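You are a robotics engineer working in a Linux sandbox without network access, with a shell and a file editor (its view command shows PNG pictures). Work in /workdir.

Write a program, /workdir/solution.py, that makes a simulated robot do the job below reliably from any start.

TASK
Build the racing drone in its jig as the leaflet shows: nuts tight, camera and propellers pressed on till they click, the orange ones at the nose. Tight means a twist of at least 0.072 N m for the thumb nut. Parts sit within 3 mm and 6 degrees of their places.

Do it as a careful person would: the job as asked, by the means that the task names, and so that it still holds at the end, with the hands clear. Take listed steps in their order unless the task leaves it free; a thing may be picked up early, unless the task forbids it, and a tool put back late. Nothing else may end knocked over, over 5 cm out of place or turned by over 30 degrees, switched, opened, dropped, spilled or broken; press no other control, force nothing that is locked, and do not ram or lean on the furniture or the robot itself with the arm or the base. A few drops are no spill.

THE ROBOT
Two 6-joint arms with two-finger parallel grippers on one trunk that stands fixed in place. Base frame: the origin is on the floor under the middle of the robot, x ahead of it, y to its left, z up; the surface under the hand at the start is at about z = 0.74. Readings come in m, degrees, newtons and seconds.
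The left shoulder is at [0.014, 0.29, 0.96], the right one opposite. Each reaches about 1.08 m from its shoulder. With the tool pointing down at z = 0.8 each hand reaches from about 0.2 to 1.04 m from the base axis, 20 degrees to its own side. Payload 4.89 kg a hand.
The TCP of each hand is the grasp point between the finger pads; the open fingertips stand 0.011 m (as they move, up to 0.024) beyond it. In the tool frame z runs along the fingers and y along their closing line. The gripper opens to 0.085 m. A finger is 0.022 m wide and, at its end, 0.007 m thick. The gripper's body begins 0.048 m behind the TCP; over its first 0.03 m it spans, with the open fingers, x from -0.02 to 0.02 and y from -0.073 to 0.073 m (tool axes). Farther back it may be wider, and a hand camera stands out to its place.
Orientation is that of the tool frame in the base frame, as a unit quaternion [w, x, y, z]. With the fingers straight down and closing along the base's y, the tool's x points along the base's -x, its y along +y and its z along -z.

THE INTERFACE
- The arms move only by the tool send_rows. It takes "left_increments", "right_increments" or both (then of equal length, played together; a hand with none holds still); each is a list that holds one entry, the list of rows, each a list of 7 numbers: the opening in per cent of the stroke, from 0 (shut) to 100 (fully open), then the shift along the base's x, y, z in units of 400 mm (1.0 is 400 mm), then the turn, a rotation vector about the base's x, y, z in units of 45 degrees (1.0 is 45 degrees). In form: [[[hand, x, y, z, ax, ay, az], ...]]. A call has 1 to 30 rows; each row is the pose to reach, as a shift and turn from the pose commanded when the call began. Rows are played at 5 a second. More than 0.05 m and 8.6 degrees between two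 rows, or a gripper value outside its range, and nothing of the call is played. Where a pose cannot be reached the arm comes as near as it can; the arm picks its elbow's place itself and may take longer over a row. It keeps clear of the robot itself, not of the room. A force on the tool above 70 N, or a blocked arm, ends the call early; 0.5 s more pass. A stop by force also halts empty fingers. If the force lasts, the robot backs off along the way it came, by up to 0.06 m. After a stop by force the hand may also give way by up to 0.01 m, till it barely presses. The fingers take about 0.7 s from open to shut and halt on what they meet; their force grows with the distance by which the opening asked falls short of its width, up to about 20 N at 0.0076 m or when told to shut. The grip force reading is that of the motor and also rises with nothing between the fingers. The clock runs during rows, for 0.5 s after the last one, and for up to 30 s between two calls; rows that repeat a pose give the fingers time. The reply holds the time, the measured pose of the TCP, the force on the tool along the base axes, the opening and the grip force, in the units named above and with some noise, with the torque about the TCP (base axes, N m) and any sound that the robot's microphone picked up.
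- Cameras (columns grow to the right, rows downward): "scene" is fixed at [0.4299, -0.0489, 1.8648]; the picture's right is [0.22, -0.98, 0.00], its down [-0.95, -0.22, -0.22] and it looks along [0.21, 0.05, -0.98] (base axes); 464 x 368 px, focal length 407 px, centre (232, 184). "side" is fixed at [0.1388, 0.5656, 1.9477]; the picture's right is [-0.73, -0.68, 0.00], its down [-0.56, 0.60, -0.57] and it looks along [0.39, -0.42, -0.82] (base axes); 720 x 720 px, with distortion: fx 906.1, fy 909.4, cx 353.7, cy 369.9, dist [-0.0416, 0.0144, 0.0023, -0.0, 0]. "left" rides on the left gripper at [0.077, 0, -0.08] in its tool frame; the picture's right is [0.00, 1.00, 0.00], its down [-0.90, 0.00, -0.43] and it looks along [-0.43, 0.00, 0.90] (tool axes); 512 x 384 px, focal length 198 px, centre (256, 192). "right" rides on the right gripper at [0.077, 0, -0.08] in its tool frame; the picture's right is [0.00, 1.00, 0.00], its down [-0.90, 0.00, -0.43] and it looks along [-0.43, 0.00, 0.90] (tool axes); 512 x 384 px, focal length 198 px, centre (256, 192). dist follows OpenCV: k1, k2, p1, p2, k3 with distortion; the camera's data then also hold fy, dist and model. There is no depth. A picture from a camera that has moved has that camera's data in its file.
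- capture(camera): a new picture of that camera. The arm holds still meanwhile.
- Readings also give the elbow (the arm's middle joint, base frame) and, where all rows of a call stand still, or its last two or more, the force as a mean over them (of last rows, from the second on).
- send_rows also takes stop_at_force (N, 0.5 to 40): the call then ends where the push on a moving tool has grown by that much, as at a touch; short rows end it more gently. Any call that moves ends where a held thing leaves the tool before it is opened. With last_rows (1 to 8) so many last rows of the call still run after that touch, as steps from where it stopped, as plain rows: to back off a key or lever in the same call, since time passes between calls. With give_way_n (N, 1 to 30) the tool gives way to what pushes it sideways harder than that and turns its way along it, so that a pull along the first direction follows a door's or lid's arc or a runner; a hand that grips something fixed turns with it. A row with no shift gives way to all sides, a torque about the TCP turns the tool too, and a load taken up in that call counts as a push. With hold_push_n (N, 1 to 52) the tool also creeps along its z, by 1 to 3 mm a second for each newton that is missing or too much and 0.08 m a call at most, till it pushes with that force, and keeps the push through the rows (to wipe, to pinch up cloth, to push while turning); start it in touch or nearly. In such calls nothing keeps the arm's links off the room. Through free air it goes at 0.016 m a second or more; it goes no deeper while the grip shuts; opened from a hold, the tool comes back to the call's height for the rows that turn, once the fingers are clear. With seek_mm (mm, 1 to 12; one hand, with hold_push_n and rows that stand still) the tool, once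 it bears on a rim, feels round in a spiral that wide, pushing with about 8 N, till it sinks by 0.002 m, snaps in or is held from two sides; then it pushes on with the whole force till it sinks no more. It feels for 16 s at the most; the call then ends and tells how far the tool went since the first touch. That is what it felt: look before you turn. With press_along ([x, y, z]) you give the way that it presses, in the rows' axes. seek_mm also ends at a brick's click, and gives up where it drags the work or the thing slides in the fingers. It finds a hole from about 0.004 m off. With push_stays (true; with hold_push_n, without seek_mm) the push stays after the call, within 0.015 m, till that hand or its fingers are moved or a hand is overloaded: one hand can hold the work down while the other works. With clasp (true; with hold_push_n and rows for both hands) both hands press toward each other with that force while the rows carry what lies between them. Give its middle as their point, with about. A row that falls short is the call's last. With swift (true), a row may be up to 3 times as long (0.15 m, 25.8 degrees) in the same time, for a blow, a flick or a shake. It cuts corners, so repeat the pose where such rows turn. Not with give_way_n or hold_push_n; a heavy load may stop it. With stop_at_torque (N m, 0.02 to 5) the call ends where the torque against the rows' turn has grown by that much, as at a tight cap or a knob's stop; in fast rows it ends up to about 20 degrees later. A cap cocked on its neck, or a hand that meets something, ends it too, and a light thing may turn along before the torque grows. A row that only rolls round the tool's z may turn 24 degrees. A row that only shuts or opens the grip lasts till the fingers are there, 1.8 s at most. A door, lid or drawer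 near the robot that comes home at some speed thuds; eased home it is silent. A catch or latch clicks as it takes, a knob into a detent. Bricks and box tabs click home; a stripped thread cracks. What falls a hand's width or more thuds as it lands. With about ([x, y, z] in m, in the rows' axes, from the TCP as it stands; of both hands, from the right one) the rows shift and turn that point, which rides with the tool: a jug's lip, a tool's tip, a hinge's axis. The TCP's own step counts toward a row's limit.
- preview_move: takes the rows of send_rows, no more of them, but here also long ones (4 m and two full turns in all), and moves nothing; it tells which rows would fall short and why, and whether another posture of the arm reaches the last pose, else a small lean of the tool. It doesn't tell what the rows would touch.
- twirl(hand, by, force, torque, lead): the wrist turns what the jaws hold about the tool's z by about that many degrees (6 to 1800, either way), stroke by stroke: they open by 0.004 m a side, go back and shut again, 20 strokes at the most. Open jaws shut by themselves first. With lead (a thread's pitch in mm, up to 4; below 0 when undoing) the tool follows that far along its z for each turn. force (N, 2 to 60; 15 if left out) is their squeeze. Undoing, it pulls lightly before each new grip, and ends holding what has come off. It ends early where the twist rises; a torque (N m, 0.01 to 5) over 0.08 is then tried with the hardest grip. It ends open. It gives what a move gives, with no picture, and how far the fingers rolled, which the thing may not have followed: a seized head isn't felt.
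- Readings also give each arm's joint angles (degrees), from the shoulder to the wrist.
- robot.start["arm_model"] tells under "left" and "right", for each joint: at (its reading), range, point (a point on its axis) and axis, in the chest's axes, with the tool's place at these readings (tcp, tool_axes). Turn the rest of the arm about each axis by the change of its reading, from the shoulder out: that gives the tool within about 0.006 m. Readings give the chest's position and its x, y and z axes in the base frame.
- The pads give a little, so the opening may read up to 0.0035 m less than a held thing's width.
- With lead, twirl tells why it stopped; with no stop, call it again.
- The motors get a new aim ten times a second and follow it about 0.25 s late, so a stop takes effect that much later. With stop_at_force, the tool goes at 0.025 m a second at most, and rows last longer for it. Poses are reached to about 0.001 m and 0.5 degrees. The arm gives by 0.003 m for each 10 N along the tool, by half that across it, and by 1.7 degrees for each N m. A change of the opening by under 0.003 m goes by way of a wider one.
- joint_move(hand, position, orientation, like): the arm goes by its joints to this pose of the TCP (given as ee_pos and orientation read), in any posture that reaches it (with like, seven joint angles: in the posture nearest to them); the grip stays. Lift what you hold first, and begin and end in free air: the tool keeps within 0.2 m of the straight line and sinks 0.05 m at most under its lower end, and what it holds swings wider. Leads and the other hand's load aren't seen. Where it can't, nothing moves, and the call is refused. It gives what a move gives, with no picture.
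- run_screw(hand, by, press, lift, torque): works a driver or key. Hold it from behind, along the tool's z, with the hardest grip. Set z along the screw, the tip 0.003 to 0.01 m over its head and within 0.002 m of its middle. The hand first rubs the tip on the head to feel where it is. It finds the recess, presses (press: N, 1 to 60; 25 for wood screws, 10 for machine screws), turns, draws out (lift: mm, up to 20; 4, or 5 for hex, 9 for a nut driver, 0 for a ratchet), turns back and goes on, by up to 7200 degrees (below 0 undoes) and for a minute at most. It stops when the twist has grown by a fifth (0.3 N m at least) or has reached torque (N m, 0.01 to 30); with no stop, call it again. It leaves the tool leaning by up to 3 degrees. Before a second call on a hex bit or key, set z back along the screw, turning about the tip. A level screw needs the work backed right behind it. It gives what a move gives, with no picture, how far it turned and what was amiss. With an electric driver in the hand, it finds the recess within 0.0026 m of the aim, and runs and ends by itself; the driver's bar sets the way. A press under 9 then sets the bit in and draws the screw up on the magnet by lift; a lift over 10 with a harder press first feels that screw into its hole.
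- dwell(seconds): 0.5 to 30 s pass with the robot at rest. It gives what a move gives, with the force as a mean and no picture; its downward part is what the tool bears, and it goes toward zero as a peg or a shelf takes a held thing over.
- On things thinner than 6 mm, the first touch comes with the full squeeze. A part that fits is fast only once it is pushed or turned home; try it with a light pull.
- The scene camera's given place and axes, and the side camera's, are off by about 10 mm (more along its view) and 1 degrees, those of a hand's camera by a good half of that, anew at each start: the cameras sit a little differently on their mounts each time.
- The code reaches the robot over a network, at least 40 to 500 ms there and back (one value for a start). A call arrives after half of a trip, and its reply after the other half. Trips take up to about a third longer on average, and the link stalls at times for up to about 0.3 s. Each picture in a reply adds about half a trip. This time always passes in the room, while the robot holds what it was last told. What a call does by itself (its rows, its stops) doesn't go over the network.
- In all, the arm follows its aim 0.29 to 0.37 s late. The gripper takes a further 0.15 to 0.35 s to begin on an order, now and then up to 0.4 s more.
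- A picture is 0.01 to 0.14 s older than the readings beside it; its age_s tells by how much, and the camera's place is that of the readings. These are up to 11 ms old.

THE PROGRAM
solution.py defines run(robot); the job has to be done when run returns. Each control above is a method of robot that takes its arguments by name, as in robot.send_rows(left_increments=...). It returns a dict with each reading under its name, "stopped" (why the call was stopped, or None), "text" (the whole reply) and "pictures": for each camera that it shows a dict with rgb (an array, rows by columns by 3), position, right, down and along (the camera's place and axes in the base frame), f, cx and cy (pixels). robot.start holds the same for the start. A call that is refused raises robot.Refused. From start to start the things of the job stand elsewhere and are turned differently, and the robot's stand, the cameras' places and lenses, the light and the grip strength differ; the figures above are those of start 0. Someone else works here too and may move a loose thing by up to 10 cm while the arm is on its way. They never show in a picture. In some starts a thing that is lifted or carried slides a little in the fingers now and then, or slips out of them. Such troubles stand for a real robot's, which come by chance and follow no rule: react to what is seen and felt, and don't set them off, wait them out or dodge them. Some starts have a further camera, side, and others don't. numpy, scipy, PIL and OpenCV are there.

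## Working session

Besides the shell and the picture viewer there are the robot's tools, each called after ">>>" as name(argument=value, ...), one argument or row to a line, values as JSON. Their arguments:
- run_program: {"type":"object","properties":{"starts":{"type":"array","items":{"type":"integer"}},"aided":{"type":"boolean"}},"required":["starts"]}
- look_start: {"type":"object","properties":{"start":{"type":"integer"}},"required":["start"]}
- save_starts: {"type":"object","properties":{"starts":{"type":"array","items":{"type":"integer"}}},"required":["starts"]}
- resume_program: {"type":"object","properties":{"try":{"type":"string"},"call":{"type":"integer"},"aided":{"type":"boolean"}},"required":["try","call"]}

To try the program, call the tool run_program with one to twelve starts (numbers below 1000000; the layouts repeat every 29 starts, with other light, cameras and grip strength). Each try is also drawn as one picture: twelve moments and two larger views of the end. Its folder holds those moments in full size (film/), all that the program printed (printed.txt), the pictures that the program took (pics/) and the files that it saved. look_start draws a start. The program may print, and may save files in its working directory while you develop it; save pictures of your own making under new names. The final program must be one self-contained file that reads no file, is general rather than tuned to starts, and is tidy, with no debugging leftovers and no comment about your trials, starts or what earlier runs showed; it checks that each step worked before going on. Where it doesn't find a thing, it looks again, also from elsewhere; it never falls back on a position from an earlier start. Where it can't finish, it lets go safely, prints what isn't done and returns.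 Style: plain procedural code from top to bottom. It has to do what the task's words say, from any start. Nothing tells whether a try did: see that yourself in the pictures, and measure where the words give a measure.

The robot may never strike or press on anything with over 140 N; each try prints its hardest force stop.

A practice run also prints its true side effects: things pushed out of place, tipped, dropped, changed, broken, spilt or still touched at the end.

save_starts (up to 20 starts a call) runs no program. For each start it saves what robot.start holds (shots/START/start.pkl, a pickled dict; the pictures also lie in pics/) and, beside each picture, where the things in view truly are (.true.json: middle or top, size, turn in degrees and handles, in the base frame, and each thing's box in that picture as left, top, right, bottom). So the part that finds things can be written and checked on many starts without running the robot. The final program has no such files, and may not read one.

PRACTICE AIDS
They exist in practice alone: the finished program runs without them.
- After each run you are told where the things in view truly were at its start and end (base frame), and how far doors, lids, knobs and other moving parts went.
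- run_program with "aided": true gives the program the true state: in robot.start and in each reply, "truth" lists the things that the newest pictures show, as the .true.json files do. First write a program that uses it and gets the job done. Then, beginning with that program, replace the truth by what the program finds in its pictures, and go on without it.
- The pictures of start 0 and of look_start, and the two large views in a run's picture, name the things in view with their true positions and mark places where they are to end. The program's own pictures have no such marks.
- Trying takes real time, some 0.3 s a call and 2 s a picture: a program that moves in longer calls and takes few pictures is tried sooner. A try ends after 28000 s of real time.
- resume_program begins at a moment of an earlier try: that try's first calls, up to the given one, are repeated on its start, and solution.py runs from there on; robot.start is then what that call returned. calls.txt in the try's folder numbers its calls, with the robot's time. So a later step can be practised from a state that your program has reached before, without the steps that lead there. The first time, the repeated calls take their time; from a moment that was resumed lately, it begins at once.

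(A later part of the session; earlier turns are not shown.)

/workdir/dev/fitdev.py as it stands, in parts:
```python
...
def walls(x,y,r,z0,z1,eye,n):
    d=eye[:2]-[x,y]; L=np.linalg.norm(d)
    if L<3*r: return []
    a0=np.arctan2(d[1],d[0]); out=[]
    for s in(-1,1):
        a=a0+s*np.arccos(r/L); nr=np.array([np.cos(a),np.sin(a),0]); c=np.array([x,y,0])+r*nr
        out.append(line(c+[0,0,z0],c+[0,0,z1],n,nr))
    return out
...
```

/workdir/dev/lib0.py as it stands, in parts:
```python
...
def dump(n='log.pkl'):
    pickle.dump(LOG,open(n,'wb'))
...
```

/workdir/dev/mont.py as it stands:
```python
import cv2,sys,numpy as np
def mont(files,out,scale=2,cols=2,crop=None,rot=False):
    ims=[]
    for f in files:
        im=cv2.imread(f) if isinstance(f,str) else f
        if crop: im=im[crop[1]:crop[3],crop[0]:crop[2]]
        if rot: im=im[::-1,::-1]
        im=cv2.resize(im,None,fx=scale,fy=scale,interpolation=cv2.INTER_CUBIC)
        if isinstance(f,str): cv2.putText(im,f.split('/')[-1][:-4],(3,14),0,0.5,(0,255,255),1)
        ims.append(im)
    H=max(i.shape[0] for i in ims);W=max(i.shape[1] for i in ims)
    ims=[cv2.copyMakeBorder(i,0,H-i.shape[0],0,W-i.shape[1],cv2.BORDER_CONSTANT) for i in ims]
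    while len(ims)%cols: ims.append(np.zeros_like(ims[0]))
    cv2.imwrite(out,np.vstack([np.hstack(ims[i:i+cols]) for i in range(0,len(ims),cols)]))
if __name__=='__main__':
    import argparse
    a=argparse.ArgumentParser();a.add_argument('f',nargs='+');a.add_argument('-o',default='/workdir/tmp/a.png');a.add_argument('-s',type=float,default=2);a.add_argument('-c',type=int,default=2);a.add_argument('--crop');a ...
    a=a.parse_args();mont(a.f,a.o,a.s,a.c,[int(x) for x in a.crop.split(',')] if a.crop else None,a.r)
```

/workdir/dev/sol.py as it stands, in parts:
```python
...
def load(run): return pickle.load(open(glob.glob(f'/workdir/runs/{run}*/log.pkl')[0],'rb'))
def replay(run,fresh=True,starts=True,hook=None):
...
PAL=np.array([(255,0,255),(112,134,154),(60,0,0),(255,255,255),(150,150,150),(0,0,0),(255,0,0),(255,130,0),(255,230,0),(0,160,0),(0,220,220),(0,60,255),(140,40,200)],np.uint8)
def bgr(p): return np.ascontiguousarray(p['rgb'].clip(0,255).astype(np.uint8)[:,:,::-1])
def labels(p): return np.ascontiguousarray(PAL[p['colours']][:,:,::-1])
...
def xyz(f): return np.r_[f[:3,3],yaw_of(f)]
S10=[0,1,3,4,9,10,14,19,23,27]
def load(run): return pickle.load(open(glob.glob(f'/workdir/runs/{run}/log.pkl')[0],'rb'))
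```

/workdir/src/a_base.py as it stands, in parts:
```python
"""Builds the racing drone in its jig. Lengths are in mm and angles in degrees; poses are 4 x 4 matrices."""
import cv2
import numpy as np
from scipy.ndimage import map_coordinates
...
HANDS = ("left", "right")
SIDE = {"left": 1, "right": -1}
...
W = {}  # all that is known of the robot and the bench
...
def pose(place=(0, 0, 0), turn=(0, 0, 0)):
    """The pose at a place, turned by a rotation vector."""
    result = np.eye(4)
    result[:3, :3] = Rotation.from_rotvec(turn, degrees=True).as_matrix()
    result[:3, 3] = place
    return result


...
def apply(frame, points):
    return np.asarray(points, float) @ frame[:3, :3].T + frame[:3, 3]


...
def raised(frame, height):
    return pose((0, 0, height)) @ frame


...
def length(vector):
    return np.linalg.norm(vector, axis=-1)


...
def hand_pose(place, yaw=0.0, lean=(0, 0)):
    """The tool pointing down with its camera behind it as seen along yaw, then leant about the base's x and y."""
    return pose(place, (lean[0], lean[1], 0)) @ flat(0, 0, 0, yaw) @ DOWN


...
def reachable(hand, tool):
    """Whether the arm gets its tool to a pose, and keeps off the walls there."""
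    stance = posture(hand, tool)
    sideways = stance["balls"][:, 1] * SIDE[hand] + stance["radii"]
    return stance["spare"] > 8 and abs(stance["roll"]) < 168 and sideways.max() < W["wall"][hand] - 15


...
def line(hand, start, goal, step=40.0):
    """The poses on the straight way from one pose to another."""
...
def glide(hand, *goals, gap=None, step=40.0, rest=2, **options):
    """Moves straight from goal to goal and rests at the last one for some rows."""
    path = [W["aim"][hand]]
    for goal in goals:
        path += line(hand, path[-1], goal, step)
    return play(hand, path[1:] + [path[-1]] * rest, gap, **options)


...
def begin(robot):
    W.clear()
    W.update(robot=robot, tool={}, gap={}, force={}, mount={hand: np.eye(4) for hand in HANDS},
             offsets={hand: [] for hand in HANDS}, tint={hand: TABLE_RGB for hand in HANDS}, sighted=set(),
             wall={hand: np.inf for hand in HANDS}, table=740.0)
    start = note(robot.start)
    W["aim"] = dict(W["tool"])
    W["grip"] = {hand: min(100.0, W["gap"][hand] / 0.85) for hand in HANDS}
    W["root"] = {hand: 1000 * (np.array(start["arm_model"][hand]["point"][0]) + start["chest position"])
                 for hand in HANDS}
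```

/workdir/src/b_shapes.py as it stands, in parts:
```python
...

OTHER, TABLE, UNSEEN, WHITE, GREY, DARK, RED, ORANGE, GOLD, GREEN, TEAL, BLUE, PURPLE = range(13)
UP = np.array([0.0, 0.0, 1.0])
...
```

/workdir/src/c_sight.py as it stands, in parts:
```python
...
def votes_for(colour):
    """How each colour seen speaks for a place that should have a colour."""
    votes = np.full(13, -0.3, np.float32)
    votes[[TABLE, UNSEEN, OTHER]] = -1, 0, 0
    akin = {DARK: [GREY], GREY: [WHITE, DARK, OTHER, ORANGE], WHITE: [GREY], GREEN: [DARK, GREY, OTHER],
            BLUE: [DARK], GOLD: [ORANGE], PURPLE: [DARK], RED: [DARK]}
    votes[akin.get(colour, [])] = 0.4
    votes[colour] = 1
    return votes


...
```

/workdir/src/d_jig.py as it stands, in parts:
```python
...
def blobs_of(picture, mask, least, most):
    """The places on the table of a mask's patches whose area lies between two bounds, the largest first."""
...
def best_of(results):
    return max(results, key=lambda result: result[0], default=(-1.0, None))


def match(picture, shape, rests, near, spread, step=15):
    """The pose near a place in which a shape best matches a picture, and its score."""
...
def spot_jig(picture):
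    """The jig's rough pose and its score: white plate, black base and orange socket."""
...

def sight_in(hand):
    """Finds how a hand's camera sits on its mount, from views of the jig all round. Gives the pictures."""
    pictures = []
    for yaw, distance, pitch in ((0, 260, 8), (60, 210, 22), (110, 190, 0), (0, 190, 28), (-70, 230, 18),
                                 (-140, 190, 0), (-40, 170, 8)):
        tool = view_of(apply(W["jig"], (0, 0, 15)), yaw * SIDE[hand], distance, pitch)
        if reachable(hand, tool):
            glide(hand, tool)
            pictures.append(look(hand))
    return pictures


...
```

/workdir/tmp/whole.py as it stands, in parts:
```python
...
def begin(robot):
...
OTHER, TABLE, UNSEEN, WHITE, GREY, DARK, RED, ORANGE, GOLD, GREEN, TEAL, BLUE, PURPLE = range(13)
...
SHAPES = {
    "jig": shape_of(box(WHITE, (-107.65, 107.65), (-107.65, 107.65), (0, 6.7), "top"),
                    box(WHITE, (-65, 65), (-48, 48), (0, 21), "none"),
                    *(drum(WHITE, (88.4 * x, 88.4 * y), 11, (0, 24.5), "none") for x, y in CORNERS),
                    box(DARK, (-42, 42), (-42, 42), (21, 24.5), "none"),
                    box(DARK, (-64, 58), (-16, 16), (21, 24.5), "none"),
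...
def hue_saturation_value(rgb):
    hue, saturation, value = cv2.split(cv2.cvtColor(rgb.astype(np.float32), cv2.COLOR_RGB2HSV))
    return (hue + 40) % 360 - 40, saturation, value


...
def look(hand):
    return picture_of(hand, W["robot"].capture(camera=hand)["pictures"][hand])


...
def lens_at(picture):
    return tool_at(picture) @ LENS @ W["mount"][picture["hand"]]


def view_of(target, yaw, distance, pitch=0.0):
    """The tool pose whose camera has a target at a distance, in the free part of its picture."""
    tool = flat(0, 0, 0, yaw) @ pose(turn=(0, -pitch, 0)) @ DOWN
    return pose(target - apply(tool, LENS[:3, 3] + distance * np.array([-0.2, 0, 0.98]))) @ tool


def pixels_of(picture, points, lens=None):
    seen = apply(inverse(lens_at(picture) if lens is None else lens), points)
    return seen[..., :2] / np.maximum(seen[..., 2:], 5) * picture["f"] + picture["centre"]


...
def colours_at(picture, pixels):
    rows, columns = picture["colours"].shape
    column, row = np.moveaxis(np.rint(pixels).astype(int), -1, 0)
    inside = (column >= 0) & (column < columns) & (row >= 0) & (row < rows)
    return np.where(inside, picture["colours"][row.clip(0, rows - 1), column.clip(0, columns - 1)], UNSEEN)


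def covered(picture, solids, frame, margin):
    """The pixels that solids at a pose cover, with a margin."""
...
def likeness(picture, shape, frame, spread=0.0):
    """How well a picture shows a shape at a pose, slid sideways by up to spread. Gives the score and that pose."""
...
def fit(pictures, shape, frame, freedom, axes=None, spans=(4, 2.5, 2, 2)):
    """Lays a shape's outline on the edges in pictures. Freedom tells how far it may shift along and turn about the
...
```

```bash
cd /workdir; python3 - <<'E'
s=open('src/d_jig.py').read()
a=s.index('def sight_in')
s=s[:a]+'''def fit_mount(hand, pictures):
    """Fits the jig and a camera's mount to views of the jig. Tells whether they agree."""
    score, frame = best_of(spot_jig(picture) for picture in pictures[:1])
    frame = frame if score > 0.3 else W["jig"]
    for spans, height in (((16, 12, 8, 6, 4, 3), 10), ((3, 2, 2, 2), 0)):
        frame, mount, met = fit(pictures, SHAPES["jig"], frame, (10, 10, height, 0, 0, 3, 8, 8, 10, 1, 1, 1),
                                spans=spans)
        W["mount"][hand] = W["mount"][hand] @ mount
        if not W["sighted"] and abs(frame[2, 3] - W["table"]) > 2.5:
            W["table"] = frame[2, 3]
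        frame[2, 3] = W["table"]
    if met > 0.8:
        W["jig"] = frame
        W["sighted"].add(hand)
    return met > 0.8


def sight_in(hand):
    """Finds how a hand's camera sits on its mount, from views of the jig all round. Gives the pictures."""
    for farther in (0, 40):
        pictures, W["mount"][hand] = [], np.eye(4)
        for yaw, distance, pitch in ((0, 260, 8), (60, 210, 22), (110, 190, 0), (0, 190, 28), (-70, 230, 18),
                                     (-140, 190, 0), (-40, 170, 8)):
            tool = view_of(apply(W["jig"], (0, 0, 15)), yaw * SIDE[hand], distance + farther, pitch)
            if reachable(hand, tool):
                glide(hand, tool)
                pictures.append(look(hand))
        if len(pictures) > 3 and fit_mount(hand, pictures):
            return pictures
    return []


def survey(hand):
    """Pictures of a hand's half of the bench."""
    pictures = []
    for x, y, pitch in ((110, 270, 14), (-40, 300, 0), (-230, 230, 0)):
        glide(hand, hand_pose(apply(W["jig"], (x, y * SIDE[hand], 270)), 0, (0, -pitch)))
        pictures.append(look(hand))
    return pictures
'''
open('src/d_jig.py','w').write(s)
s=open('src/a_base.py').read()
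s=s.replace("wall={hand: np.inf for hand in HANDS}, table=740.0)","wall={hand: np.inf for hand in HANDS}, table=740.0, loose=[], built=[])")
open('src/a_base.py','w').write(s)
E
cat > src/e_stock.py <<'E'


# ---------------------------------------------------------------- what lies on the bench

UPRIGHT = np.eye(4)
LOOKS = {  # how many there are, the colour to seek and its area, and the ways to lie with the yaws that differ
    "top plate": (1, DARK, 2000, 9000, [(UPRIGHT, 180)]),
    "arm": (4, DARK, 700, 5000, [(UPRIGHT, 360)]),
    "speed controller": (1, BLUE, 400, 2600, [(UPRIGHT, 360)]),
    "flight controller": (1, GREEN, 60, 1600, [(UPRIGHT, 360)]),
    "camera": (1, RED, 120, 1200, [(UPRIGHT, 360)]),
    "orange propeller": (2, ORANGE, 500, 2600, [(UPRIGHT, 180)]),
    "teal propeller": (2, TEAL, 500, 2600, [(UPRIGHT, 180)]),
    "standoff": (4, PURPLE, 35, 700, [(UPRIGHT, 1), (pose((0, 0, 5.9), (0, 90, 0)), 180)]),
    "nut": (4, GOLD, 60, 420, [(UPRIGHT, 1)]),
}
CELL, MAP_CORNER, MAP_SIZE = 4, np.array([150, -900]), np.array([1200, 1800])
CELLS = np.moveaxis(np.mgrid[:MAP_SIZE[0]:CELL, :MAP_SIZE[1]:CELL], 0, -1) + MAP_CORNER + CELL / 2


def known_things():
    return [{"kind": "jig", "frame": W["jig"]}] + W["built"] + W["loose"]


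def corners_of(part):
    return apply(part["frame"], SHAPES[part["kind"]]["corners"])


def middle_of(part):
    return (corners_of(part).min(0) + corners_of(part).max(0)) / 2


def disc(size):
    return cv2.getStructuringElement(cv2.MORPH_ELLIPSE, (size // 2 * 2 + 1,) * 2)


def broad(mask, width):
    """The cells of a map's mask that belong to patches at least so wide."""
    return cv2.morphologyEx(mask.astype(np.uint8), cv2.MORPH_OPEN, disc(width // CELL)) > 0


def silhouettes(picture, things, margin):
    mask = np.zeros(picture["colours"].shape, bool)
    for thing in things:
        mask |= covered(picture, SHAPES[thing["kind"]]["solids"], thing["frame"], margin)
    return mask


def plan_of(picture, things):
    """A picture's colours laid out on the table's map, with the things left out as purple."""
    colours = np.where(silhouettes(picture, things, 2), PURPLE, picture["colours"])
    return colours_at({"colours": colours}, pixels_of(picture, np.insert(CELLS, 2, W["table"], axis=-1)))


def cell_of(place):
    return tuple(((place[:2] - MAP_CORNER).clip(0, MAP_SIZE - 1) // CELL).astype(int))


def in_clear_view(picture, part):
    """Whether a picture looks steeply down on most of a part."""
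    sight = middle_of(part) - lens_at(picture)[:3, 3]
    shown = colours_at(picture, pixels_of(picture, corners_of(part))) != UNSEEN
    return shown.mean() > 0.8 and length(sight[:2]) < -0.8 * sight[2]


def measure(pictures, part, spans=(6, 4, 3, 2)):
    """Refines the pose of a part that rests somewhere, and rates it."""
    shape, middle = SHAPES[part["kind"]], middle_of(part)
    views = [picture for picture in pictures if colours_at(picture, pixels_of(picture, middle)) != UNSEEN]
    views = sorted(views, key=lambda picture: length(lens_at(picture)[:3, 3] - middle))[:4] or pictures[:1]
    part["frame"], _, met = fit(views, shape, part["frame"], (8, 8, 8 * (len(views) > 1), 0, 0, 10), spans=spans)
    part["score"] = met * max(likeness(picture, shape, part["frame"])[0] for picture in views)


def take_stock(pictures):
    """Brings the list of loose parts up to date with new pictures."""
    for picture in pictures:
        W["loose"] = [part for part in W["loose"] if not in_clear_view(picture, part)
                      or likeness(picture, SHAPES[part["kind"]], part["frame"], 4)[0] > 0.15]
    backdrops = [broad(~np.isin(plan_of(picture, known_things()), (TABLE, PURPLE)), 70) for picture in pictures]
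    for kind, (count, colour, least, most, rests) in LOOKS.items():
        for picture, backdrop in zip(pictures, backdrops):
            sharing = [thing for thing in known_things() if colour in SHAPES[thing["kind"]]["colours"]]
            for place in blobs_of(picture, (picture["colours"] == colour) & ~silhouettes(picture, sharing, 3),
                                  least, most):
                if not backdrop[cell_of(place)]:
                    consider(pictures, kind, *match(picture, SHAPES[kind], rests, place, 30 if most > 2000 else 10))
        alike = sorted((part for part in W["loose"] if part["kind"] == kind), key=lambda part: -part["score"])
        count -= sum(part["kind"] == kind for part in W["built"])
        W["loose"] = [part for part in W["loose"] if part["kind"] != kind] + alike[:count]


def consider(pictures, kind, score, frame):
    """Lists a part where a match bears measuring and beats what is listed at that place."""
    if score < 0.3:
        return
    part = {"kind": kind, "frame": frame}
    measure(pictures, part)
    rivals = [other for other in W["loose"]
              if other["kind"] == kind and length(middle_of(other) - middle_of(part)) < 12]
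    if part["score"] > max([0.3] + [other["score"] for other in rivals]):
        W["loose"] = [other for other in W["loose"] if not any(other is rival for rival in rivals)] + [part]


def map_bench(pictures):
    """Maps the heights of all that is no part: low clutter, the tray, the leaning leaflets and the walls."""
    plans = np.array([plan_of(picture, known_things()) for picture in pictures])
    bare, known = (plans == TABLE).any(0), (plans == PURPLE).any(0)
    taken, red = ~bare & ~known, (plans == RED).any(0)
    W["bare"] = bare
    tall, depth = broad(taken & ~red, 90), np.zeros(bare.shape)
    front = np.argmax(bare.sum(1) > 20) + 25
    for row in range(front, len(depth)):
        depth[row] = (depth[row - 1] + CELL) * tall[row]
    heights = np.maximum(12 * broad(taken, 8), 35 * (broad(taken, 50) & ~tall))
    heights = np.maximum(heights, cv2.dilate(np.minimum(1.8 * depth, 300), disc(5)))
    W["bench"] = np.kron(heights, np.ones((CELL, CELL))).astype(np.float32)
    for hand in HANDS:
        sideways = np.where(bare, CELLS[..., 1] * SIDE[hand], -np.inf).max(1)
        W["wall"][hand] = np.median(sideways[np.isfinite(sideways)])
E
cat >> dev/sol.py <<'E'
def startup(run):
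    P=replay(run)
    i0=[i for i,p in enumerate(P) if p['tag']=='cal']; i1=[i for i,p in enumerate(P) if p['tag']=='survey']
    sc,W['jig']=best_of(spot_jig(p) for p in P[:i0[0]+1]); pics=[]
    for h,a,b in zip(HANDS,i0,i1):
        assert fit_mount(h,P[a:b]); pics=P[b:b+3]+pics+P[a:b]
    return pics
def benchpic(scale=0.5):
    im=np.zeros((*MAP_SIZE,3),np.uint8); im[np.kron(W['bare'],np.ones((CELL,CELL)))>0]=(120,90,60)
    b=W['bench']; im[b>0]=np.stack([np.minimum(b+60,255)]*3,-1)[b>0]
    for t in known_things():
        for so in SHAPES[t['kind']]['solids']:
            c=(apply(t['frame'],so['corners'])[:,:2]-MAP_CORNER)[:,::-1]
            cv2.fillConvexPoly(im,cv2.convexHull(np.rint(c).astype(np.int32)),PAL[so['colour']][::-1].tolist())
    for h in HANDS: y=int(W['wall'][h]*SIDE[h]-MAP_CORNER[1]); cv2.line(im,(y,0),(y,1199),(0,0,255),2)
    return cv2.resize(im[::-1,::-1],None,fx=scale,fy=scale,interpolation=cv2.INTER_AREA)
import json
NAMES={'motor arm':'arm','push-on propeller':'propeller','thumb nut':'nut'}
def truth(s): return json.load(open(glob.glob(f'/workdir/shots/{s%29}/pics/*scene*.true.json')[0]))['things']
def compare(s):
    o=[]
    for t in truth(s):
        k=NAMES.get(t['name'],t['name']); c=1000*np.array(t['centre'])
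        d=[middle_of(p)-c for p in W['loose'] if p['kind'].endswith(k)]
        d=min(d,key=length) if d else np.full(3,999.)
        if length(d)>(3 if k not in('arm','speed controller') else 7): o.append((k,c,d.round(1)))
    return o
E
cat > dev/t5.py <<'E'
from sol import *
import collections
ims=[]
for s in S10:
    pics=startup(f'010_start{s}'); t=time.time()
    take_stock(pics[:6]); t1=time.time()-t; map_bench(pics)
    miss={k:v[0]-sum(p['kind']==k for p in W['loose']) for k,v in LOOKS.items()}
    print(s,'missing',{k:v for k,v in miss.items() if v},'low',[(p['kind'],round(p['score'],2)) for p in W['loose'] if p['score']<0.55],compare(s),W['wall'],round(t1,1),round(time.time()-t-t1,1))
    ims.append(benchpic(0.36))
    pickle.dump({k:v for k,v in W.items() if k!='robot'},open(f'/workdir/tmp/W{s}.pkl','wb'))
mont(ims[:9],'/workdir/tmp/a.png',1,3)
E
cd dev; python3 t5.py
```

```text
0 missing {} low [('arm', np.float64(0.52)), ('speed controller', np.float64(0.55)), ('flight controller', np.float64(0.32)), ('camera', np.float64(0.42))] [] {'left': np.float64(682.0), 'right': np.float64(634.0)} 6.6 0.7
1 missing {'flight controller': 1, 'nut': 1} low [('standoff', np.float64(0.46)), ('nut', np.float64(0.45)), ('nut', np.float64(0.4))] [('flight controller', array([968., 226., 744.]), array([999., 999., 999.])), ('standoff', array([865., -90., 755.]), array([34.2, 25.3, -1.3]))] {'left': np.float64(674.0), 'right': np.float64(682.0)} 6.5 0.7
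3 missing {'flight controller': 1} low [] [('flight controller', array([592., 386., 744.]), array([999., 999., 999.]))] {'left': np.float64(762.0), 'right': np.float64(582.0)} 4.4 0.5
4 missing {'top plate': 1} low [('flight controller', np.float64(0.49)), ('standoff', np.float64(0.54)), ('standoff', np.float64(0.46)), ('standoff', np.float64(0.41)), ('nut', np.float64(0.47)), ('nut', np.float64(0.46)), ('nut', np.float64(0.46)), ('nut', np.float64(0.3))] [('standoff', array([ 931., -362.,  755.]), array([ 6.8, -2.8, -3.2])), ('standoff', array([ 931., -298.,  755.]), array([ 8.4, -1.3, -5.2])), ('top plate', array([ 611., -368.,  745.]), array([999., 999., 999.]))] {'left': np.float64(738.0), 'right': np.float64(582.0)} 6.8 0.6
9 missing {} low [('flight controller', np.float64(0.42)), ('camera', np.float64(0.31)), ('standoff', np.float64(0.38)), ('nut', np.float64(0.37))] [('standoff', array([ 880., -306.,  765.]), array([ 22. ,  -2.2, -12.4])), ('standoff', array([ 949., -248.,  755.]), array([ 6.3,  0.8, -4.8]))] {'left': np.float64(678.0), 'right': np.float64(634.0)} 6.5 0.6
10 missing {} low [('flight controller', np.float64(0.41)), ('nut', np.float64(0.54)), ('nut', np.float64(0.41))] [] {'left': np.float64(718.0), 'right': np.float64(582.0)} 5.5 0.7
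14 missing {'flight controller': 1} low [('top plate', np.float64(0.47)), ('arm', np.float64(0.48)), ('speed controller', np.float64(0.49)), ('camera', np.float64(0.45)), ('nut', np.float64(0.46))] [('flight controller', array([533., 342., 744.]), array([999., 999., 999.]))] {'left': np.float64(726.0), 'right': np.float64(582.0)} 4.1 0.4
19 missing {'nut': 1} low [('arm', np.float64(0.5)), ('flight controller', np.float64(0.44)), ('standoff', np.float64(0.5)), ('standoff', np.float64(0.43)), ('nut', np.float64(0.47))] [('standoff', array([ 869., -285.,  765.]), array([11.6, -1.2, -7.5])), ('standoff', array([ 750., -306.,  755.]), array([ 10.6,  -2.2, -10. ])), ('nut', array([ 941., -274.,  745.]), array([ 2.6,  0.2, -3.4]))] {'left': np.float64(746.0), 'right': np.float64(582.0)} 6.0 0.5
23 missing {'flight controller': 1, 'camera': 1} low [] [('flight controller', array([745., 176., 744.]), array([999., 999., 999.]))] {'left': np.float64(730.0), 'right': np.float64(582.0)} 5.2 0.4
27 missing {} low [('flight controller', np.float64(0.38)), ('nut', np.float64(0.52))] [] {'left': np.float64(690.0), 'right': np.float64(630.0)} 5.7 0.4
```

View /workdir/tmp/a.png

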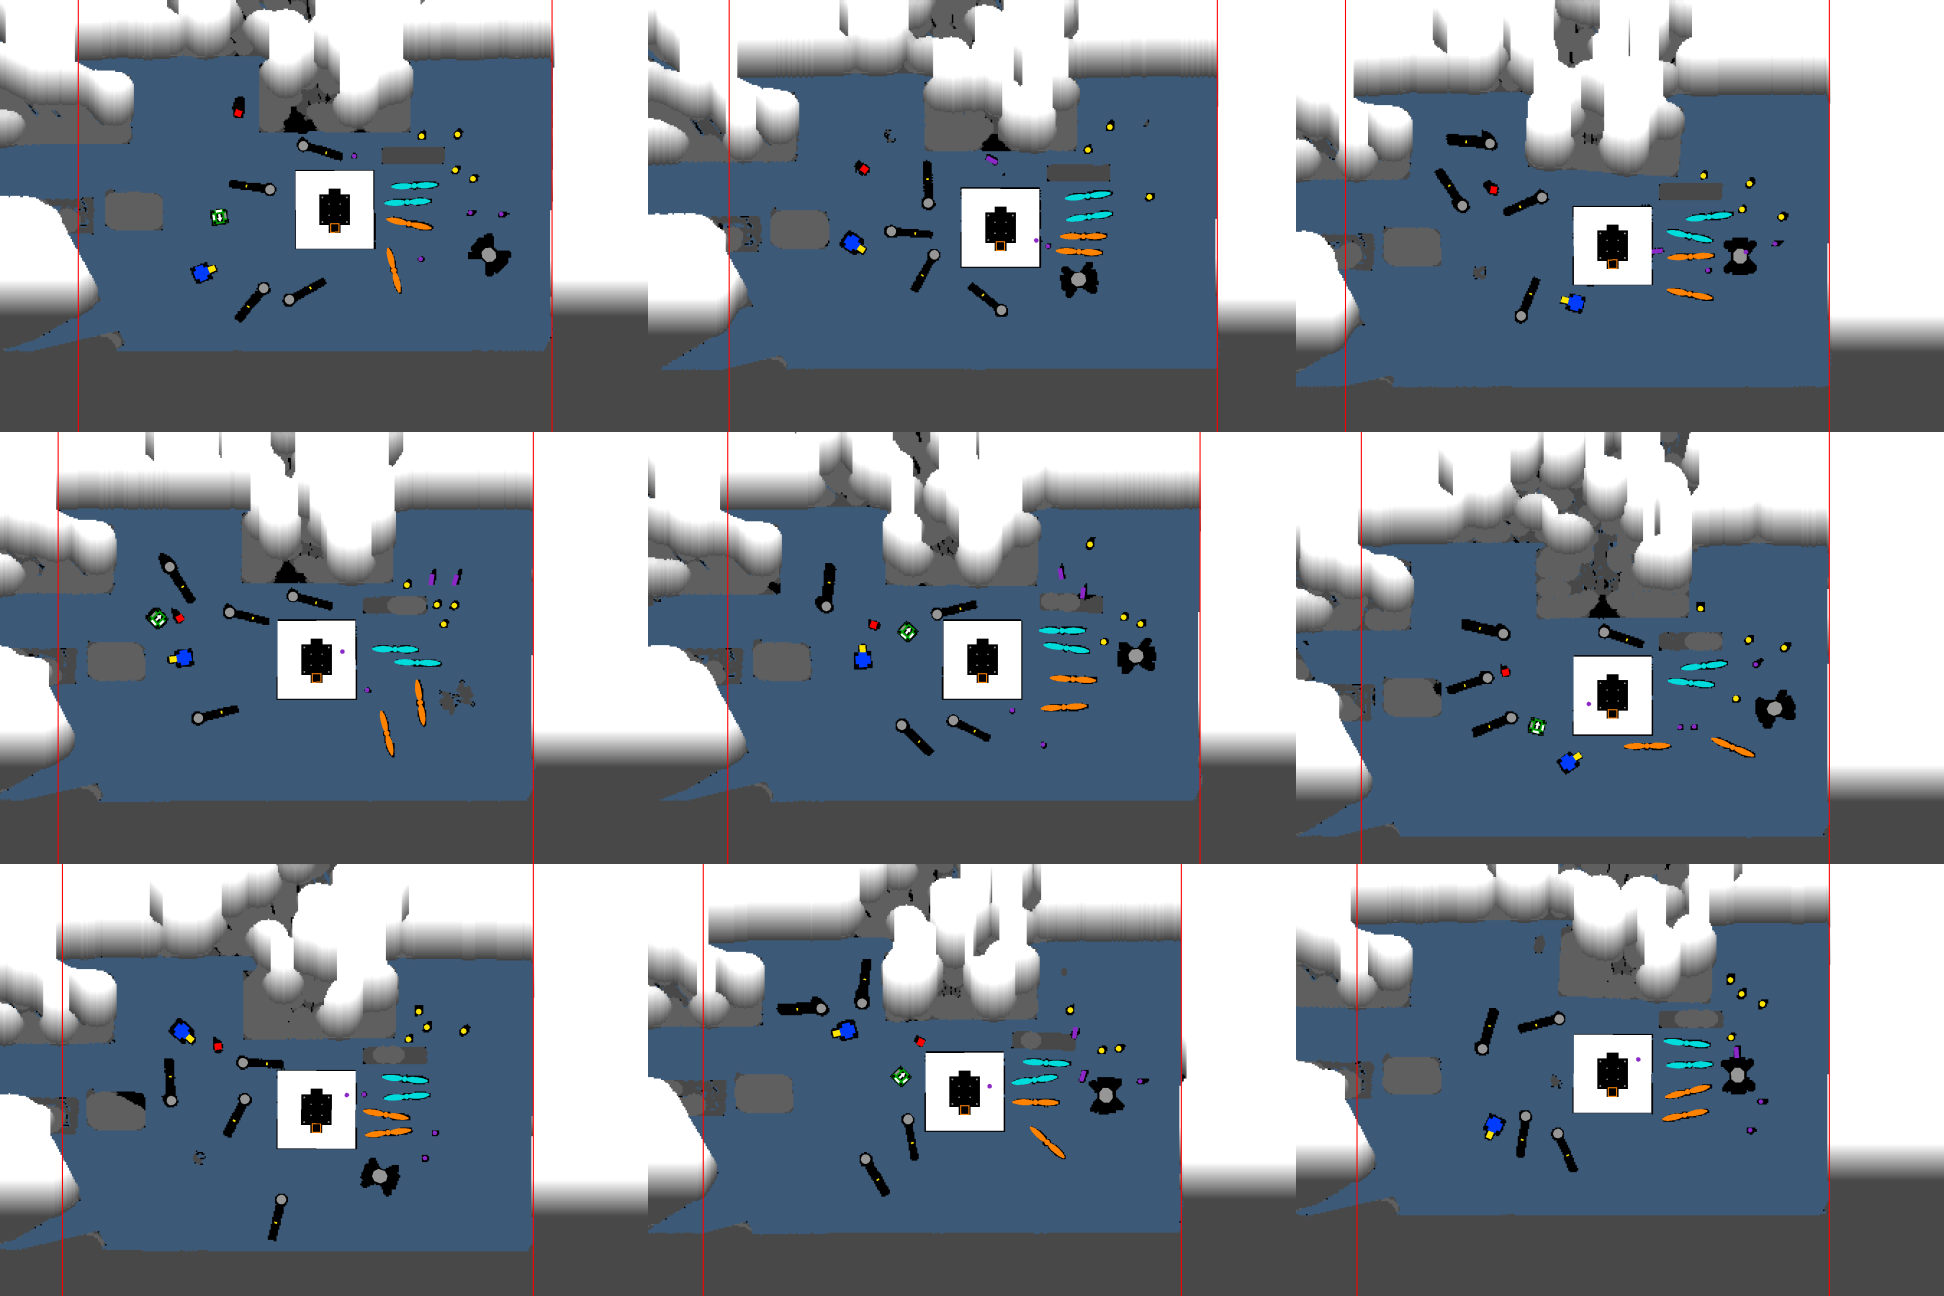

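```bash
cd /workdir/dev; cat > t6.py <<'E'
from sol import *
ims=[]
for s,c in ((1,(968,226,744)),(3,(592,386,744)),(14,(533,342,744)),(23,(745,176,744)),(4,(611,-368,745)),(4,(931,-362,755)),(23,(1130,235,750))):
    W.clear(); W.update(pickle.load(open(f'/workdir/tmp/W{s}.pkl','rb'))); keep=dict(W)
    pics=startup(f'010_start{s}')[:6]; row=[]
    ps=[p for p in pics if p['hand']==('left' if c[1]>0 else 'right')]
    for p in ps:
        u=pixels_of(p,np.array(c,float)); r=40 if c[0]==611 else 22
        for im in (bgr(p),labels(p)):
            M=np.array([[1,0,r-round(u[0])],[0,1,r-round(u[1])]],float); ims.append(cv2.resize(cv2.warpAffine(im,M,(2*r,2*r)),(150,150),interpolation=cv2.INTER_NEAREST))
mont(ims,'/workdir/tmp/a.png',1,12)
E
python3 t6.py
```

```text
(no output)
```

View /workdir/tmp/a.png

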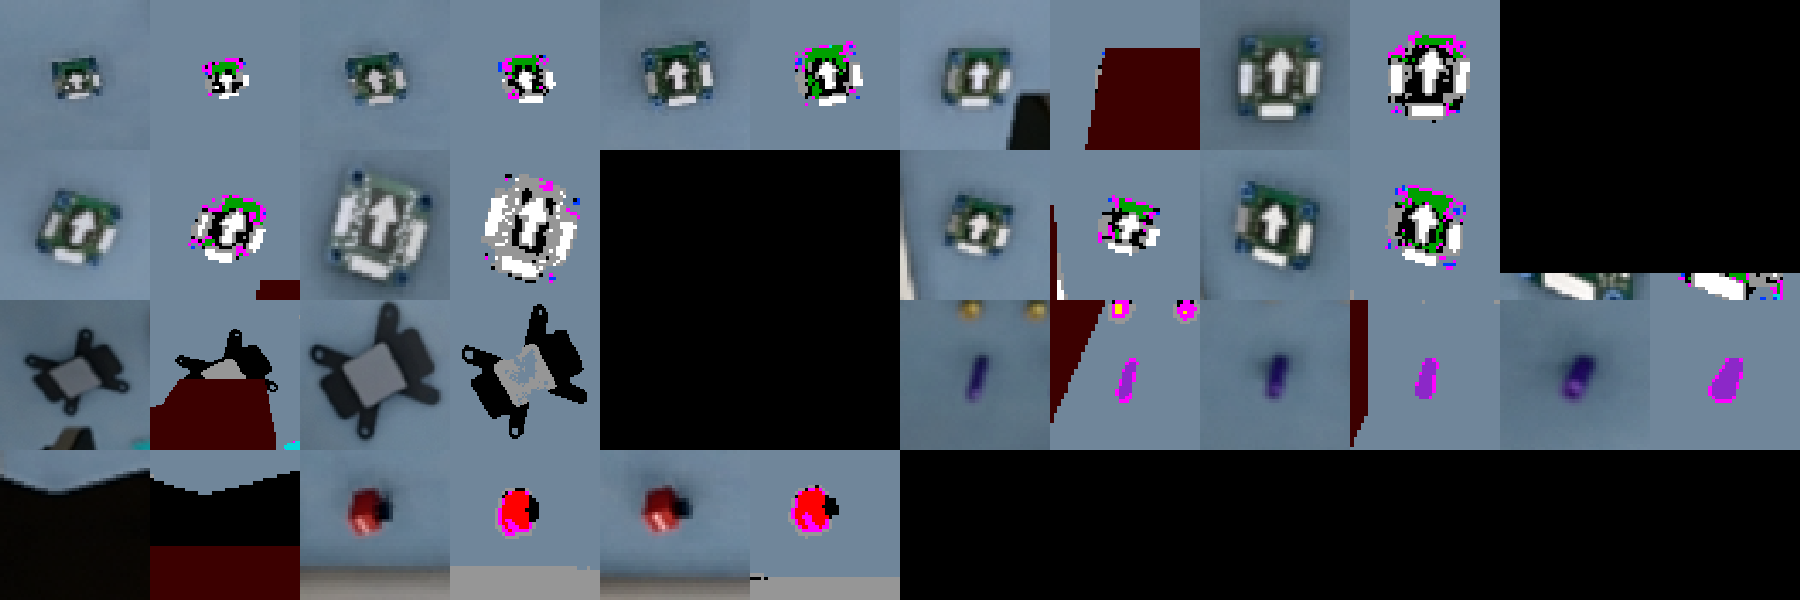

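```bash
cd /workdir/dev; cat > t7.py <<'E'
from sol import *
st=pickle.load(open(f'/workdir/shots/23/start.pkl','rb')); begin(types.SimpleNamespace(start=st)); print(W['root'])
for s in range(29):
    out=[]
    for s2 in (s,s+29):
      if s2>39: continue
      st=pickle.load(open(f'/workdir/shots/{s2}/start.pkl','rb'))
      for cam in ('scene','side','left'):
        if cam not in st['pictures']: continue
        sh=st['pictures'][cam]; h,sa,v=hue_saturation_value(sh['rgb']); m=((h>-20)&(h<10)&(sa>0.6)&(v>50)).astype(np.uint8)
        n,_,stt,c=cv2.connectedComponentsWithStats(m); eye=1000*np.array(sh['position']); R=np.array([sh['right'],sh['down'],sh['along']])
        for a,u in zip(stt[1:,4],c[1:]):
            ray=np.r_[(u-[sh['cx']-.5,sh['cy']-.5])/sh['f'],1]@R; k=(755-eye[2])/ray[2]; p=eye+k*ray; area=a*(k/sh['f'])**2
            if 200<area<900 and k>0 and p[0]<1200 and p[1]<520 and p[1]>-100: out.append((cam[:2],int(p[0]),int(p[1]),int(length(p[:2]-(60,420)))))
    print(s,out[:4])
pics=startup('010_start23')[:6]
for p in pics[:6]:
  if p['hand']=='left':
    sc,f=match(p,SHAPES['camera'],[(UPRIGHT,360)],np.array([1125,230,750.]),15); part={'kind':'camera','frame':f}; measure(pics,part); print(sc,xyz(part['frame']),part['score'])
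E
python3 t7.py
```

```text
{'left': array([ 60.1, 420. , 960.1]), 'right': array([  60.1, -420. ,  960.1])}
0 [('sc', 1016, 228, 975), ('si', 1036, 228, 994), ('le', 1033, 243, 989), ('sc', 1024, 200, 989)]
1 [('le', 863, 295, 813), ('si', 875, 293, 825), ('le', 861, 280, 813)]
2 [('sc', 892, 243, 851), ('si', 905, 246, 862), ('sc', 907, 233, 867), ('si', 909, 276, 861)]
3 [('si', 813, 350, 757), ('le', 811, 351, 754), ('sc', 816, 335, 761), ('si', 824, 359, 767)]
4 [('si', 839, 407, 779), ('si', 829, 399, 769), ('le', 835, 399, 775), ('le', 1195, 116, 1175)]
5 [('si', 762, 196, 736), ('le', 773, 180, 752), ('le', 1167, 155, 1138), ('sc', 767, 164, 752)]
6 [('sc', 868, 286, 819), ('si', 854, 281, 805), ('le', 846, 288, 797), ('si', 832, 333, 777)]
7 [('si', 683, 434, 624), ('le', 678, 448, 619), ('le', 1140, 139, 1116), ('si', 689, 442, 629)]
8 [('sc', 865, 202, 834), ('si', 891, 177, 865), ('le', 862, 184, 836), ('si', 867, 196, 838)]
9 [('si', 807, 280, 760), ('le', 805, 272, 759), ('si', 820, 291, 770), ('le', 821, 284, 773)]
10 [('si', 679, 318, 627), ('le', 675, 320, 623), ('sc', 678, 299, 630), ('si', 684, 317, 632)]
11 [('sc', 814, 165, 796), ('si', 788, 162, 772), ('le', 793, 163, 776), ('le', 1141, 147, 1115)]
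12 [('sc', 788, 404, 728), ('si', 770, 406, 710), ('le', 777, 390, 718), ('le', 1021, 67, 1023)]
13 [('sc', 795, 269, 750), ('si', 807, 297, 757), ('le', 813, 291, 764)]
14 [('si', 824, 313, 771)]
15 [('sc', 824, 369, 766), ('le', 832, 369, 774)]
16 [('sc', 763, 387, 704), ('sc', 590, 501, 536), ('le', 807, 414, 747), ('le', 1156, 84, 1146)]
17 [('sc', 664, 472, 606), ('le', 684, 474, 627), ('le', 1106, 204, 1068)]
18 [('sc', 935, 316, 881), ('si', 913, 340, 857)]
19 [('si', 839, 162, 821), ('le', 843, 133, 834), ('le', 1163, 106, 1146)]
20 [('sc', 829, 214, 796), ('le', 806, 204, 777)]
21 [('si', 764, 252, 723), ('le', 768, 234, 732), ('le', 1072, 185, 1039), ('le', 1171, 132, 1148)]
22 [('si', 809, 262, 765)]
23 [('sc', 1105, 209, 1066), ('si', 1111, 227, 1068), ('le', 1103, 226, 1061)]
24 [('si', 750, 207, 722)]
25 [('sc', 922, 387, 863), ('si', 946, 400, 886), ('le', 961, 409, 901)]
26 [('si', 788, 355, 731), ('le', 782, 360, 724), ('le', 1157, 98, 1144)]
27 [('le', 866, 350, 809)]
28 [('si', 848, 252, 806), ('le', 858, 261, 814)]
0.592 [1116.15  225.46  735.39    1.64] 0.2360465323278146
0.6716762829378161 [1118.79  224.4   733.15  177.69] 0.2520476095172126
0.6402174078899882 [1118.58  224.35  733.14  176.71] 0.25040032987710775
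```

```bash
cd /workdir; python3 - <<'E'
s=open('src/e_stock.py').read()
a=s.index('UPRIGHT = '); b=s.index('CELL, MAP_CORNER')
s=s[:a]+'''UPRIGHT = np.eye(4)
LOOKS = {  # how many there are, the colours to seek and their area, and the ways to lie with the yaws that differ
    "top plate": (1, [(DARK,), (DARK, GREY)], 2000, 9000, [(UPRIGHT, 180)]),
    "arm": (4, [(DARK,), (DARK, GREY)], 700, 5000, [(UPRIGHT, 360)]),
    "speed controller": (1, [(BLUE,)], 400, 2600, [(UPRIGHT, 360)]),
    "camera": (1, [(RED,)], 120, 1200, [(UPRIGHT, 360)]),
    "orange propeller": (2, [(ORANGE,)], 500, 2600, [(UPRIGHT, 180)]),
    "teal propeller": (2, [(TEAL,)], 500, 2600, [(UPRIGHT, 180)]),
    "standoff": (4, [(PURPLE,)], 35, 700, [(UPRIGHT, 1), (pose((0, 0, 5.9), (0, 90, 0)), 180)]),
    "nut": (4, [(GOLD,)], 25, 420, [(UPRIGHT, 1)]),
    "flight controller": (1, [(GREEN, WHITE, GREY, DARK, OTHER)], 700, 2600, [(UPRIGHT, 360)]),
}
'''+s[b:]
a=s.index('def plan_of'); b=s.index('def cell_of')
s=s[:a]+'''def plan_of(picture):
    """A picture's colours laid out on the table's map, with the known things marked."""
    colours = np.where(silhouettes(picture, known_things(), 2), KNOWN, picture["colours"])
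    return colours_at({"colours": colours}, pixels_of(picture, np.insert(CELLS, 2, W["table"], axis=-1)))


'''+s[b:]
a=s.index('def measure')
s=s[:a]+'''def measure(pictures, part, spans=(6, 4, 3, 2)):
    """Refines the pose of a part that rests on the table or on another thing, and rates it."""
    shape, middle = SHAPES[part["kind"]], middle_of(part)
    views = [picture for picture in pictures
             if (colours_at(picture, pixels_of(picture, corners_of(part))) != UNSEEN).mean() > 0.6]
    views = sorted(views, key=lambda picture: length(lens_at(picture)[:3, 3] - middle))[:3] or pictures
    part["frame"] = fit(views, shape, part["frame"], (8, 8, 6 * (len(views) > 1), 0, 0, 10), spans=spans)[0]
    height = corners_of(part)[:, 2].min() - W["table"]
    if height < 3.5:
        part["frame"] = fit(views, shape, raised(part["frame"], -height), (8, 8, 0, 0, 0, 10), spans=(3, 2, 2))[0]
    part["score"] = np.mean(sorted(likeness(picture, shape, part["frame"])[0] for picture in views)[-2:])
    return part


def take_stock(pictures):
    """Brings the list of loose parts up to date with new pictures."""
    for picture in pictures:
        W["loose"] = [part for part in W["loose"] if not in_clear_view(picture, part)
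                      or likeness(picture, SHAPES[part["kind"]], part["frame"], 4)[0] > 0.15]
    backdrops = [broad(~np.isin(plan_of(picture), (TABLE, KNOWN)), 70) for picture in pictures]
    for kind, (count, seeds, least, most, rests) in LOOKS.items():
        if sum(part["kind"] == kind for part in W["built"]) == count:
            continue
        for (picture, backdrop), seed in product(zip(pictures, backdrops), seeds):
            sharing = [thing for thing in known_things() if np.isin(seed, SHAPES[thing["kind"]]["colours"]).any()]
            mask = np.isin(picture["colours"], seed) & ~silhouettes(picture, sharing, 3)
            for place in blobs_of(picture, mask, least, most):
                if not backdrop[cell_of(place)]:
                    consider(pictures, kind, [match(picture, SHAPES[kind], [rest], place, most ** 0.5 / 2.5)
                                              for rest in rests])


def consider(pictures, kind, matches):
    """Lists a part where a match bears measuring and beats what is listed at that place."""
    found = [measure(pictures, {"kind": kind, "frame": frame}) for score, frame in matches if score > 0.25]
    if found:
        part = max(found, key=lambda part: part["score"])
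        rivals = [other for other in W["loose"]
                  if other["kind"] == kind and length(middle_of(other) - middle_of(part)) < 14]
        if part["score"] > max([0.3] + [other["score"] for other in rivals]):
            W["loose"] = without(W["loose"], *rivals) + [part]


def without(things, *others):
    return [thing for thing in things if not any(thing is other for other in others)]


def map_bench(pictures):
    """Maps the heights of all that is no part: low clutter, the tray, the leaning leaflets and the walls."""
    plans = np.array([plan_of(picture) for picture in pictures])
    _, patches, stats, _ = cv2.connectedComponentsWithStats((plans == TABLE).any(0).astype(np.uint8))
    W["bare"] = bare = patches == 1 + stats[1:, cv2.CC_STAT_AREA].argmax()
    taken = ~bare & ((~np.isin(plans, (KNOWN, UNSEEN))).sum(0) >= (plans == KNOWN).sum(0))
    tall, depth = broad(taken & ~broad((plans == RED).any(0), 50), 90), np.zeros(bare.shape)
    for row in range(np.argmax(bare.sum(1) > 100) + 10, len(depth)):
        depth[row] = (depth[row - 1] + CELL) * (tall[max(row - 10, 0):row + 10].any(0) & taken[row])
    heights = np.maximum(12 * broad(taken, 8), 35 * (broad(taken, 70) & (depth == 0)))
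    heights = np.maximum(heights, cv2.dilate(np.minimum(1.8 * depth, 300), disc(3)))
    W["bench"] = np.kron(heights, np.ones((CELL, CELL))).astype(np.float32)
    for hand in HANDS:
        W["wall"][hand] = np.percentile((bare * CELLS[..., 1] * SIDE[hand]).max(1)[bare.any(1)], 85)
'''
open('src/e_stock.py','w').write(s)
s=open('src/b_shapes.py').read()
s=s.replace("OTHER, TABLE, UNSEEN, WHITE, GREY, DARK, RED, ORANGE, GOLD, GREEN, TEAL, BLUE, PURPLE = range(13)","OTHER, TABLE, UNSEEN, WHITE, GREY, DARK, RED, ORANGE, GOLD, GREEN, TEAL, BLUE, PURPLE, KNOWN = range(14)")
open('src/b_shapes.py','w').write(s)
s=open('src/a_base.py').read()
s=s.replace("import cv2\n","from itertools import product\n\nimport cv2\n")
open('src/a_base.py','w').write(s)
s=open('src/c_sight.py').read()
s=s.replace('''    votes[[TABLE, UNSEEN, OTHER]] = -1, 0, 0
''','''    votes[[TABLE, UNSEEN, OTHER]] = 0 if colour == GREY else -1, 0, 0.3
''').replace('''GREEN: [DARK, GREY, OTHER],''','''GREEN: [DARK, GREY, WHITE, BLUE],''').replace('GREY: [WHITE, DARK, OTHER, ORANGE]','GREY: [WHITE, DARK, ORANGE]').replace("votes[akin.get(colour, [])] = 0.4","votes[akin.get(colour, [])] = 0.5")
open('src/c_sight.py','w').write(s)
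s=open('src/d_jig.py').read()
s=s.replace('''((0, 260, 8), (60, 210, 22), (110, 190, 0), (0, 190, 28), (-70, 230, 18),
                                     (-140, 190, 0), (-40, 170, 8))''','''((0, 260, 8), (110, 190, 0), (60, 210, 22), (0, 190, 28), (-40, 170, 8),
                                     (-70, 230, 18), (-140, 190, 0))''')
s=s.replace('''    for x, y, pitch in ((110, 270, 14), (-40, 300, 0), (-230, 230, 0)):
        glide(hand, hand_pose(apply(W["jig"], (x, y * SIDE[hand], 270)), 0, (0, -pitch)))''','''    for x, y, yaw, pitch in ((170, 320, -110, 14), (90, 190, 0, 12), (-40, 310, 0, 0), (-220, 220, 0, 0)):
        glide(hand, hand_pose(apply(W["jig"], (x, y * SIDE[hand], 250)), yaw * SIDE[hand], (0, -pitch)))''')
open('src/d_jig.py','w').write(s)
s=open('dev/t5.py').read()
s=s.replace("round(p['score'],2)) for p in W['loose'] if p['score']<0.55]","round(float(p['score']),2)) for p in W['loose'] if p['score']<0.5]").replace("W['wall'],","[int(v) for v in W['wall'].values()],")
open('dev/t5.py','w').write(s)
E
cd dev; python3 t5.py
```

```text
0 missing {'top plate': -2, 'arm': -4, 'speed controller': -1, 'flight controller': -4} low [('arm', 0.38), ('speed controller', 0.41), ('flight controller', 0.32), ('flight controller', 0.31), ('flight controller', 0.31), ('flight controller', 0.36), ('flight controller', 0.34)] [] [898, 638] 9.0 0.7
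1 missing {'top plate': -1, 'arm': -2, 'nut': -1} low [('arm', 0.34), ('nut', 0.48), ('nut', 0.38), ('nut', 0.32), ('flight controller', 0.3)] [] [898, 686] 9.8 0.8
3 missing {'top plate': -2, 'arm': -3, 'speed controller': -1, 'nut': -4} low [('top plate', 0.49), ('top plate', 0.48), ('arm', 0.31), ('speed controller', 0.45), ('nut', 0.35), ('nut', 0.31), ('nut', 0.36), ('nut', 0.42), ('flight controller', 0.49)] [] [898, 586] 12.5 0.8
4 missing {'top plate': -1, 'arm': -4, 'speed controller': -1, 'nut': -2, 'flight controller': -1} low [('arm', 0.42), ('arm', 0.32), ('nut', 0.49), ('nut', 0.33), ('nut', 0.32), ('flight controller', 0.33)] [] [898, 586] 13.4 0.9
9 missing {'top plate': -1, 'arm': -4, 'speed controller': -1} low [('speed controller', 0.33), ('flight controller', 0.41)] [] [894, 634] 11.9 0.8
10 missing {'top plate': -1, 'arm': -4, 'speed controller': -1, 'nut': -7, 'flight controller': -1} low [('top plate', 0.46), ('arm', 0.32), ('nut', 0.45), ('nut', 0.37), ('nut', 0.37), ('nut', 0.42), ('nut', 0.36), ('flight controller', 0.41), ('flight controller', 0.33)] [] [870, 582] 12.1 0.9
14 missing {'top plate': -2, 'arm': -3, 'speed controller': -1, 'nut': -6} low [('top plate', 0.39), ('speed controller', 0.37), ('nut', 0.33), ('nut', 0.32), ('nut', 0.33), ('nut', 0.42), ('nut', 0.42), ('nut', 0.35), ('flight controller', 0.35)] [] [898, 586] 8.7 0.7
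19 missing {'top plate': -3, 'arm': -6, 'speed controller': -1, 'nut': -2} low [('top plate', 0.49), ('arm', 0.31), ('nut', 0.43), ('nut', 0.3), ('nut', 0.44), ('flight controller', 0.43)] [('standoff', array([ 869., -285.,  765.]), array([ 1.9, -0.2, -3.9]))] [898, 582] 11.5 1.4
23 missing {'top plate': -2, 'arm': -4, 'speed controller': -1, 'nut': -4} low [('arm', 0.46), ('speed controller', 0.32), ('nut', 0.36), ('nut', 0.39), ('nut', 0.32), ('nut', 0.31), ('flight controller', 0.33)] [] [898, 586] 10.4 0.9
27 missing {'top plate': -2, 'arm': -4, 'speed controller': -1, 'nut': -2} low [('arm', 0.34), ('speed controller', 0.36), ('nut', 0.33), ('nut', 0.33), ('flight controller', 0.43)] [] [898, 634] 11.2 1.0
```

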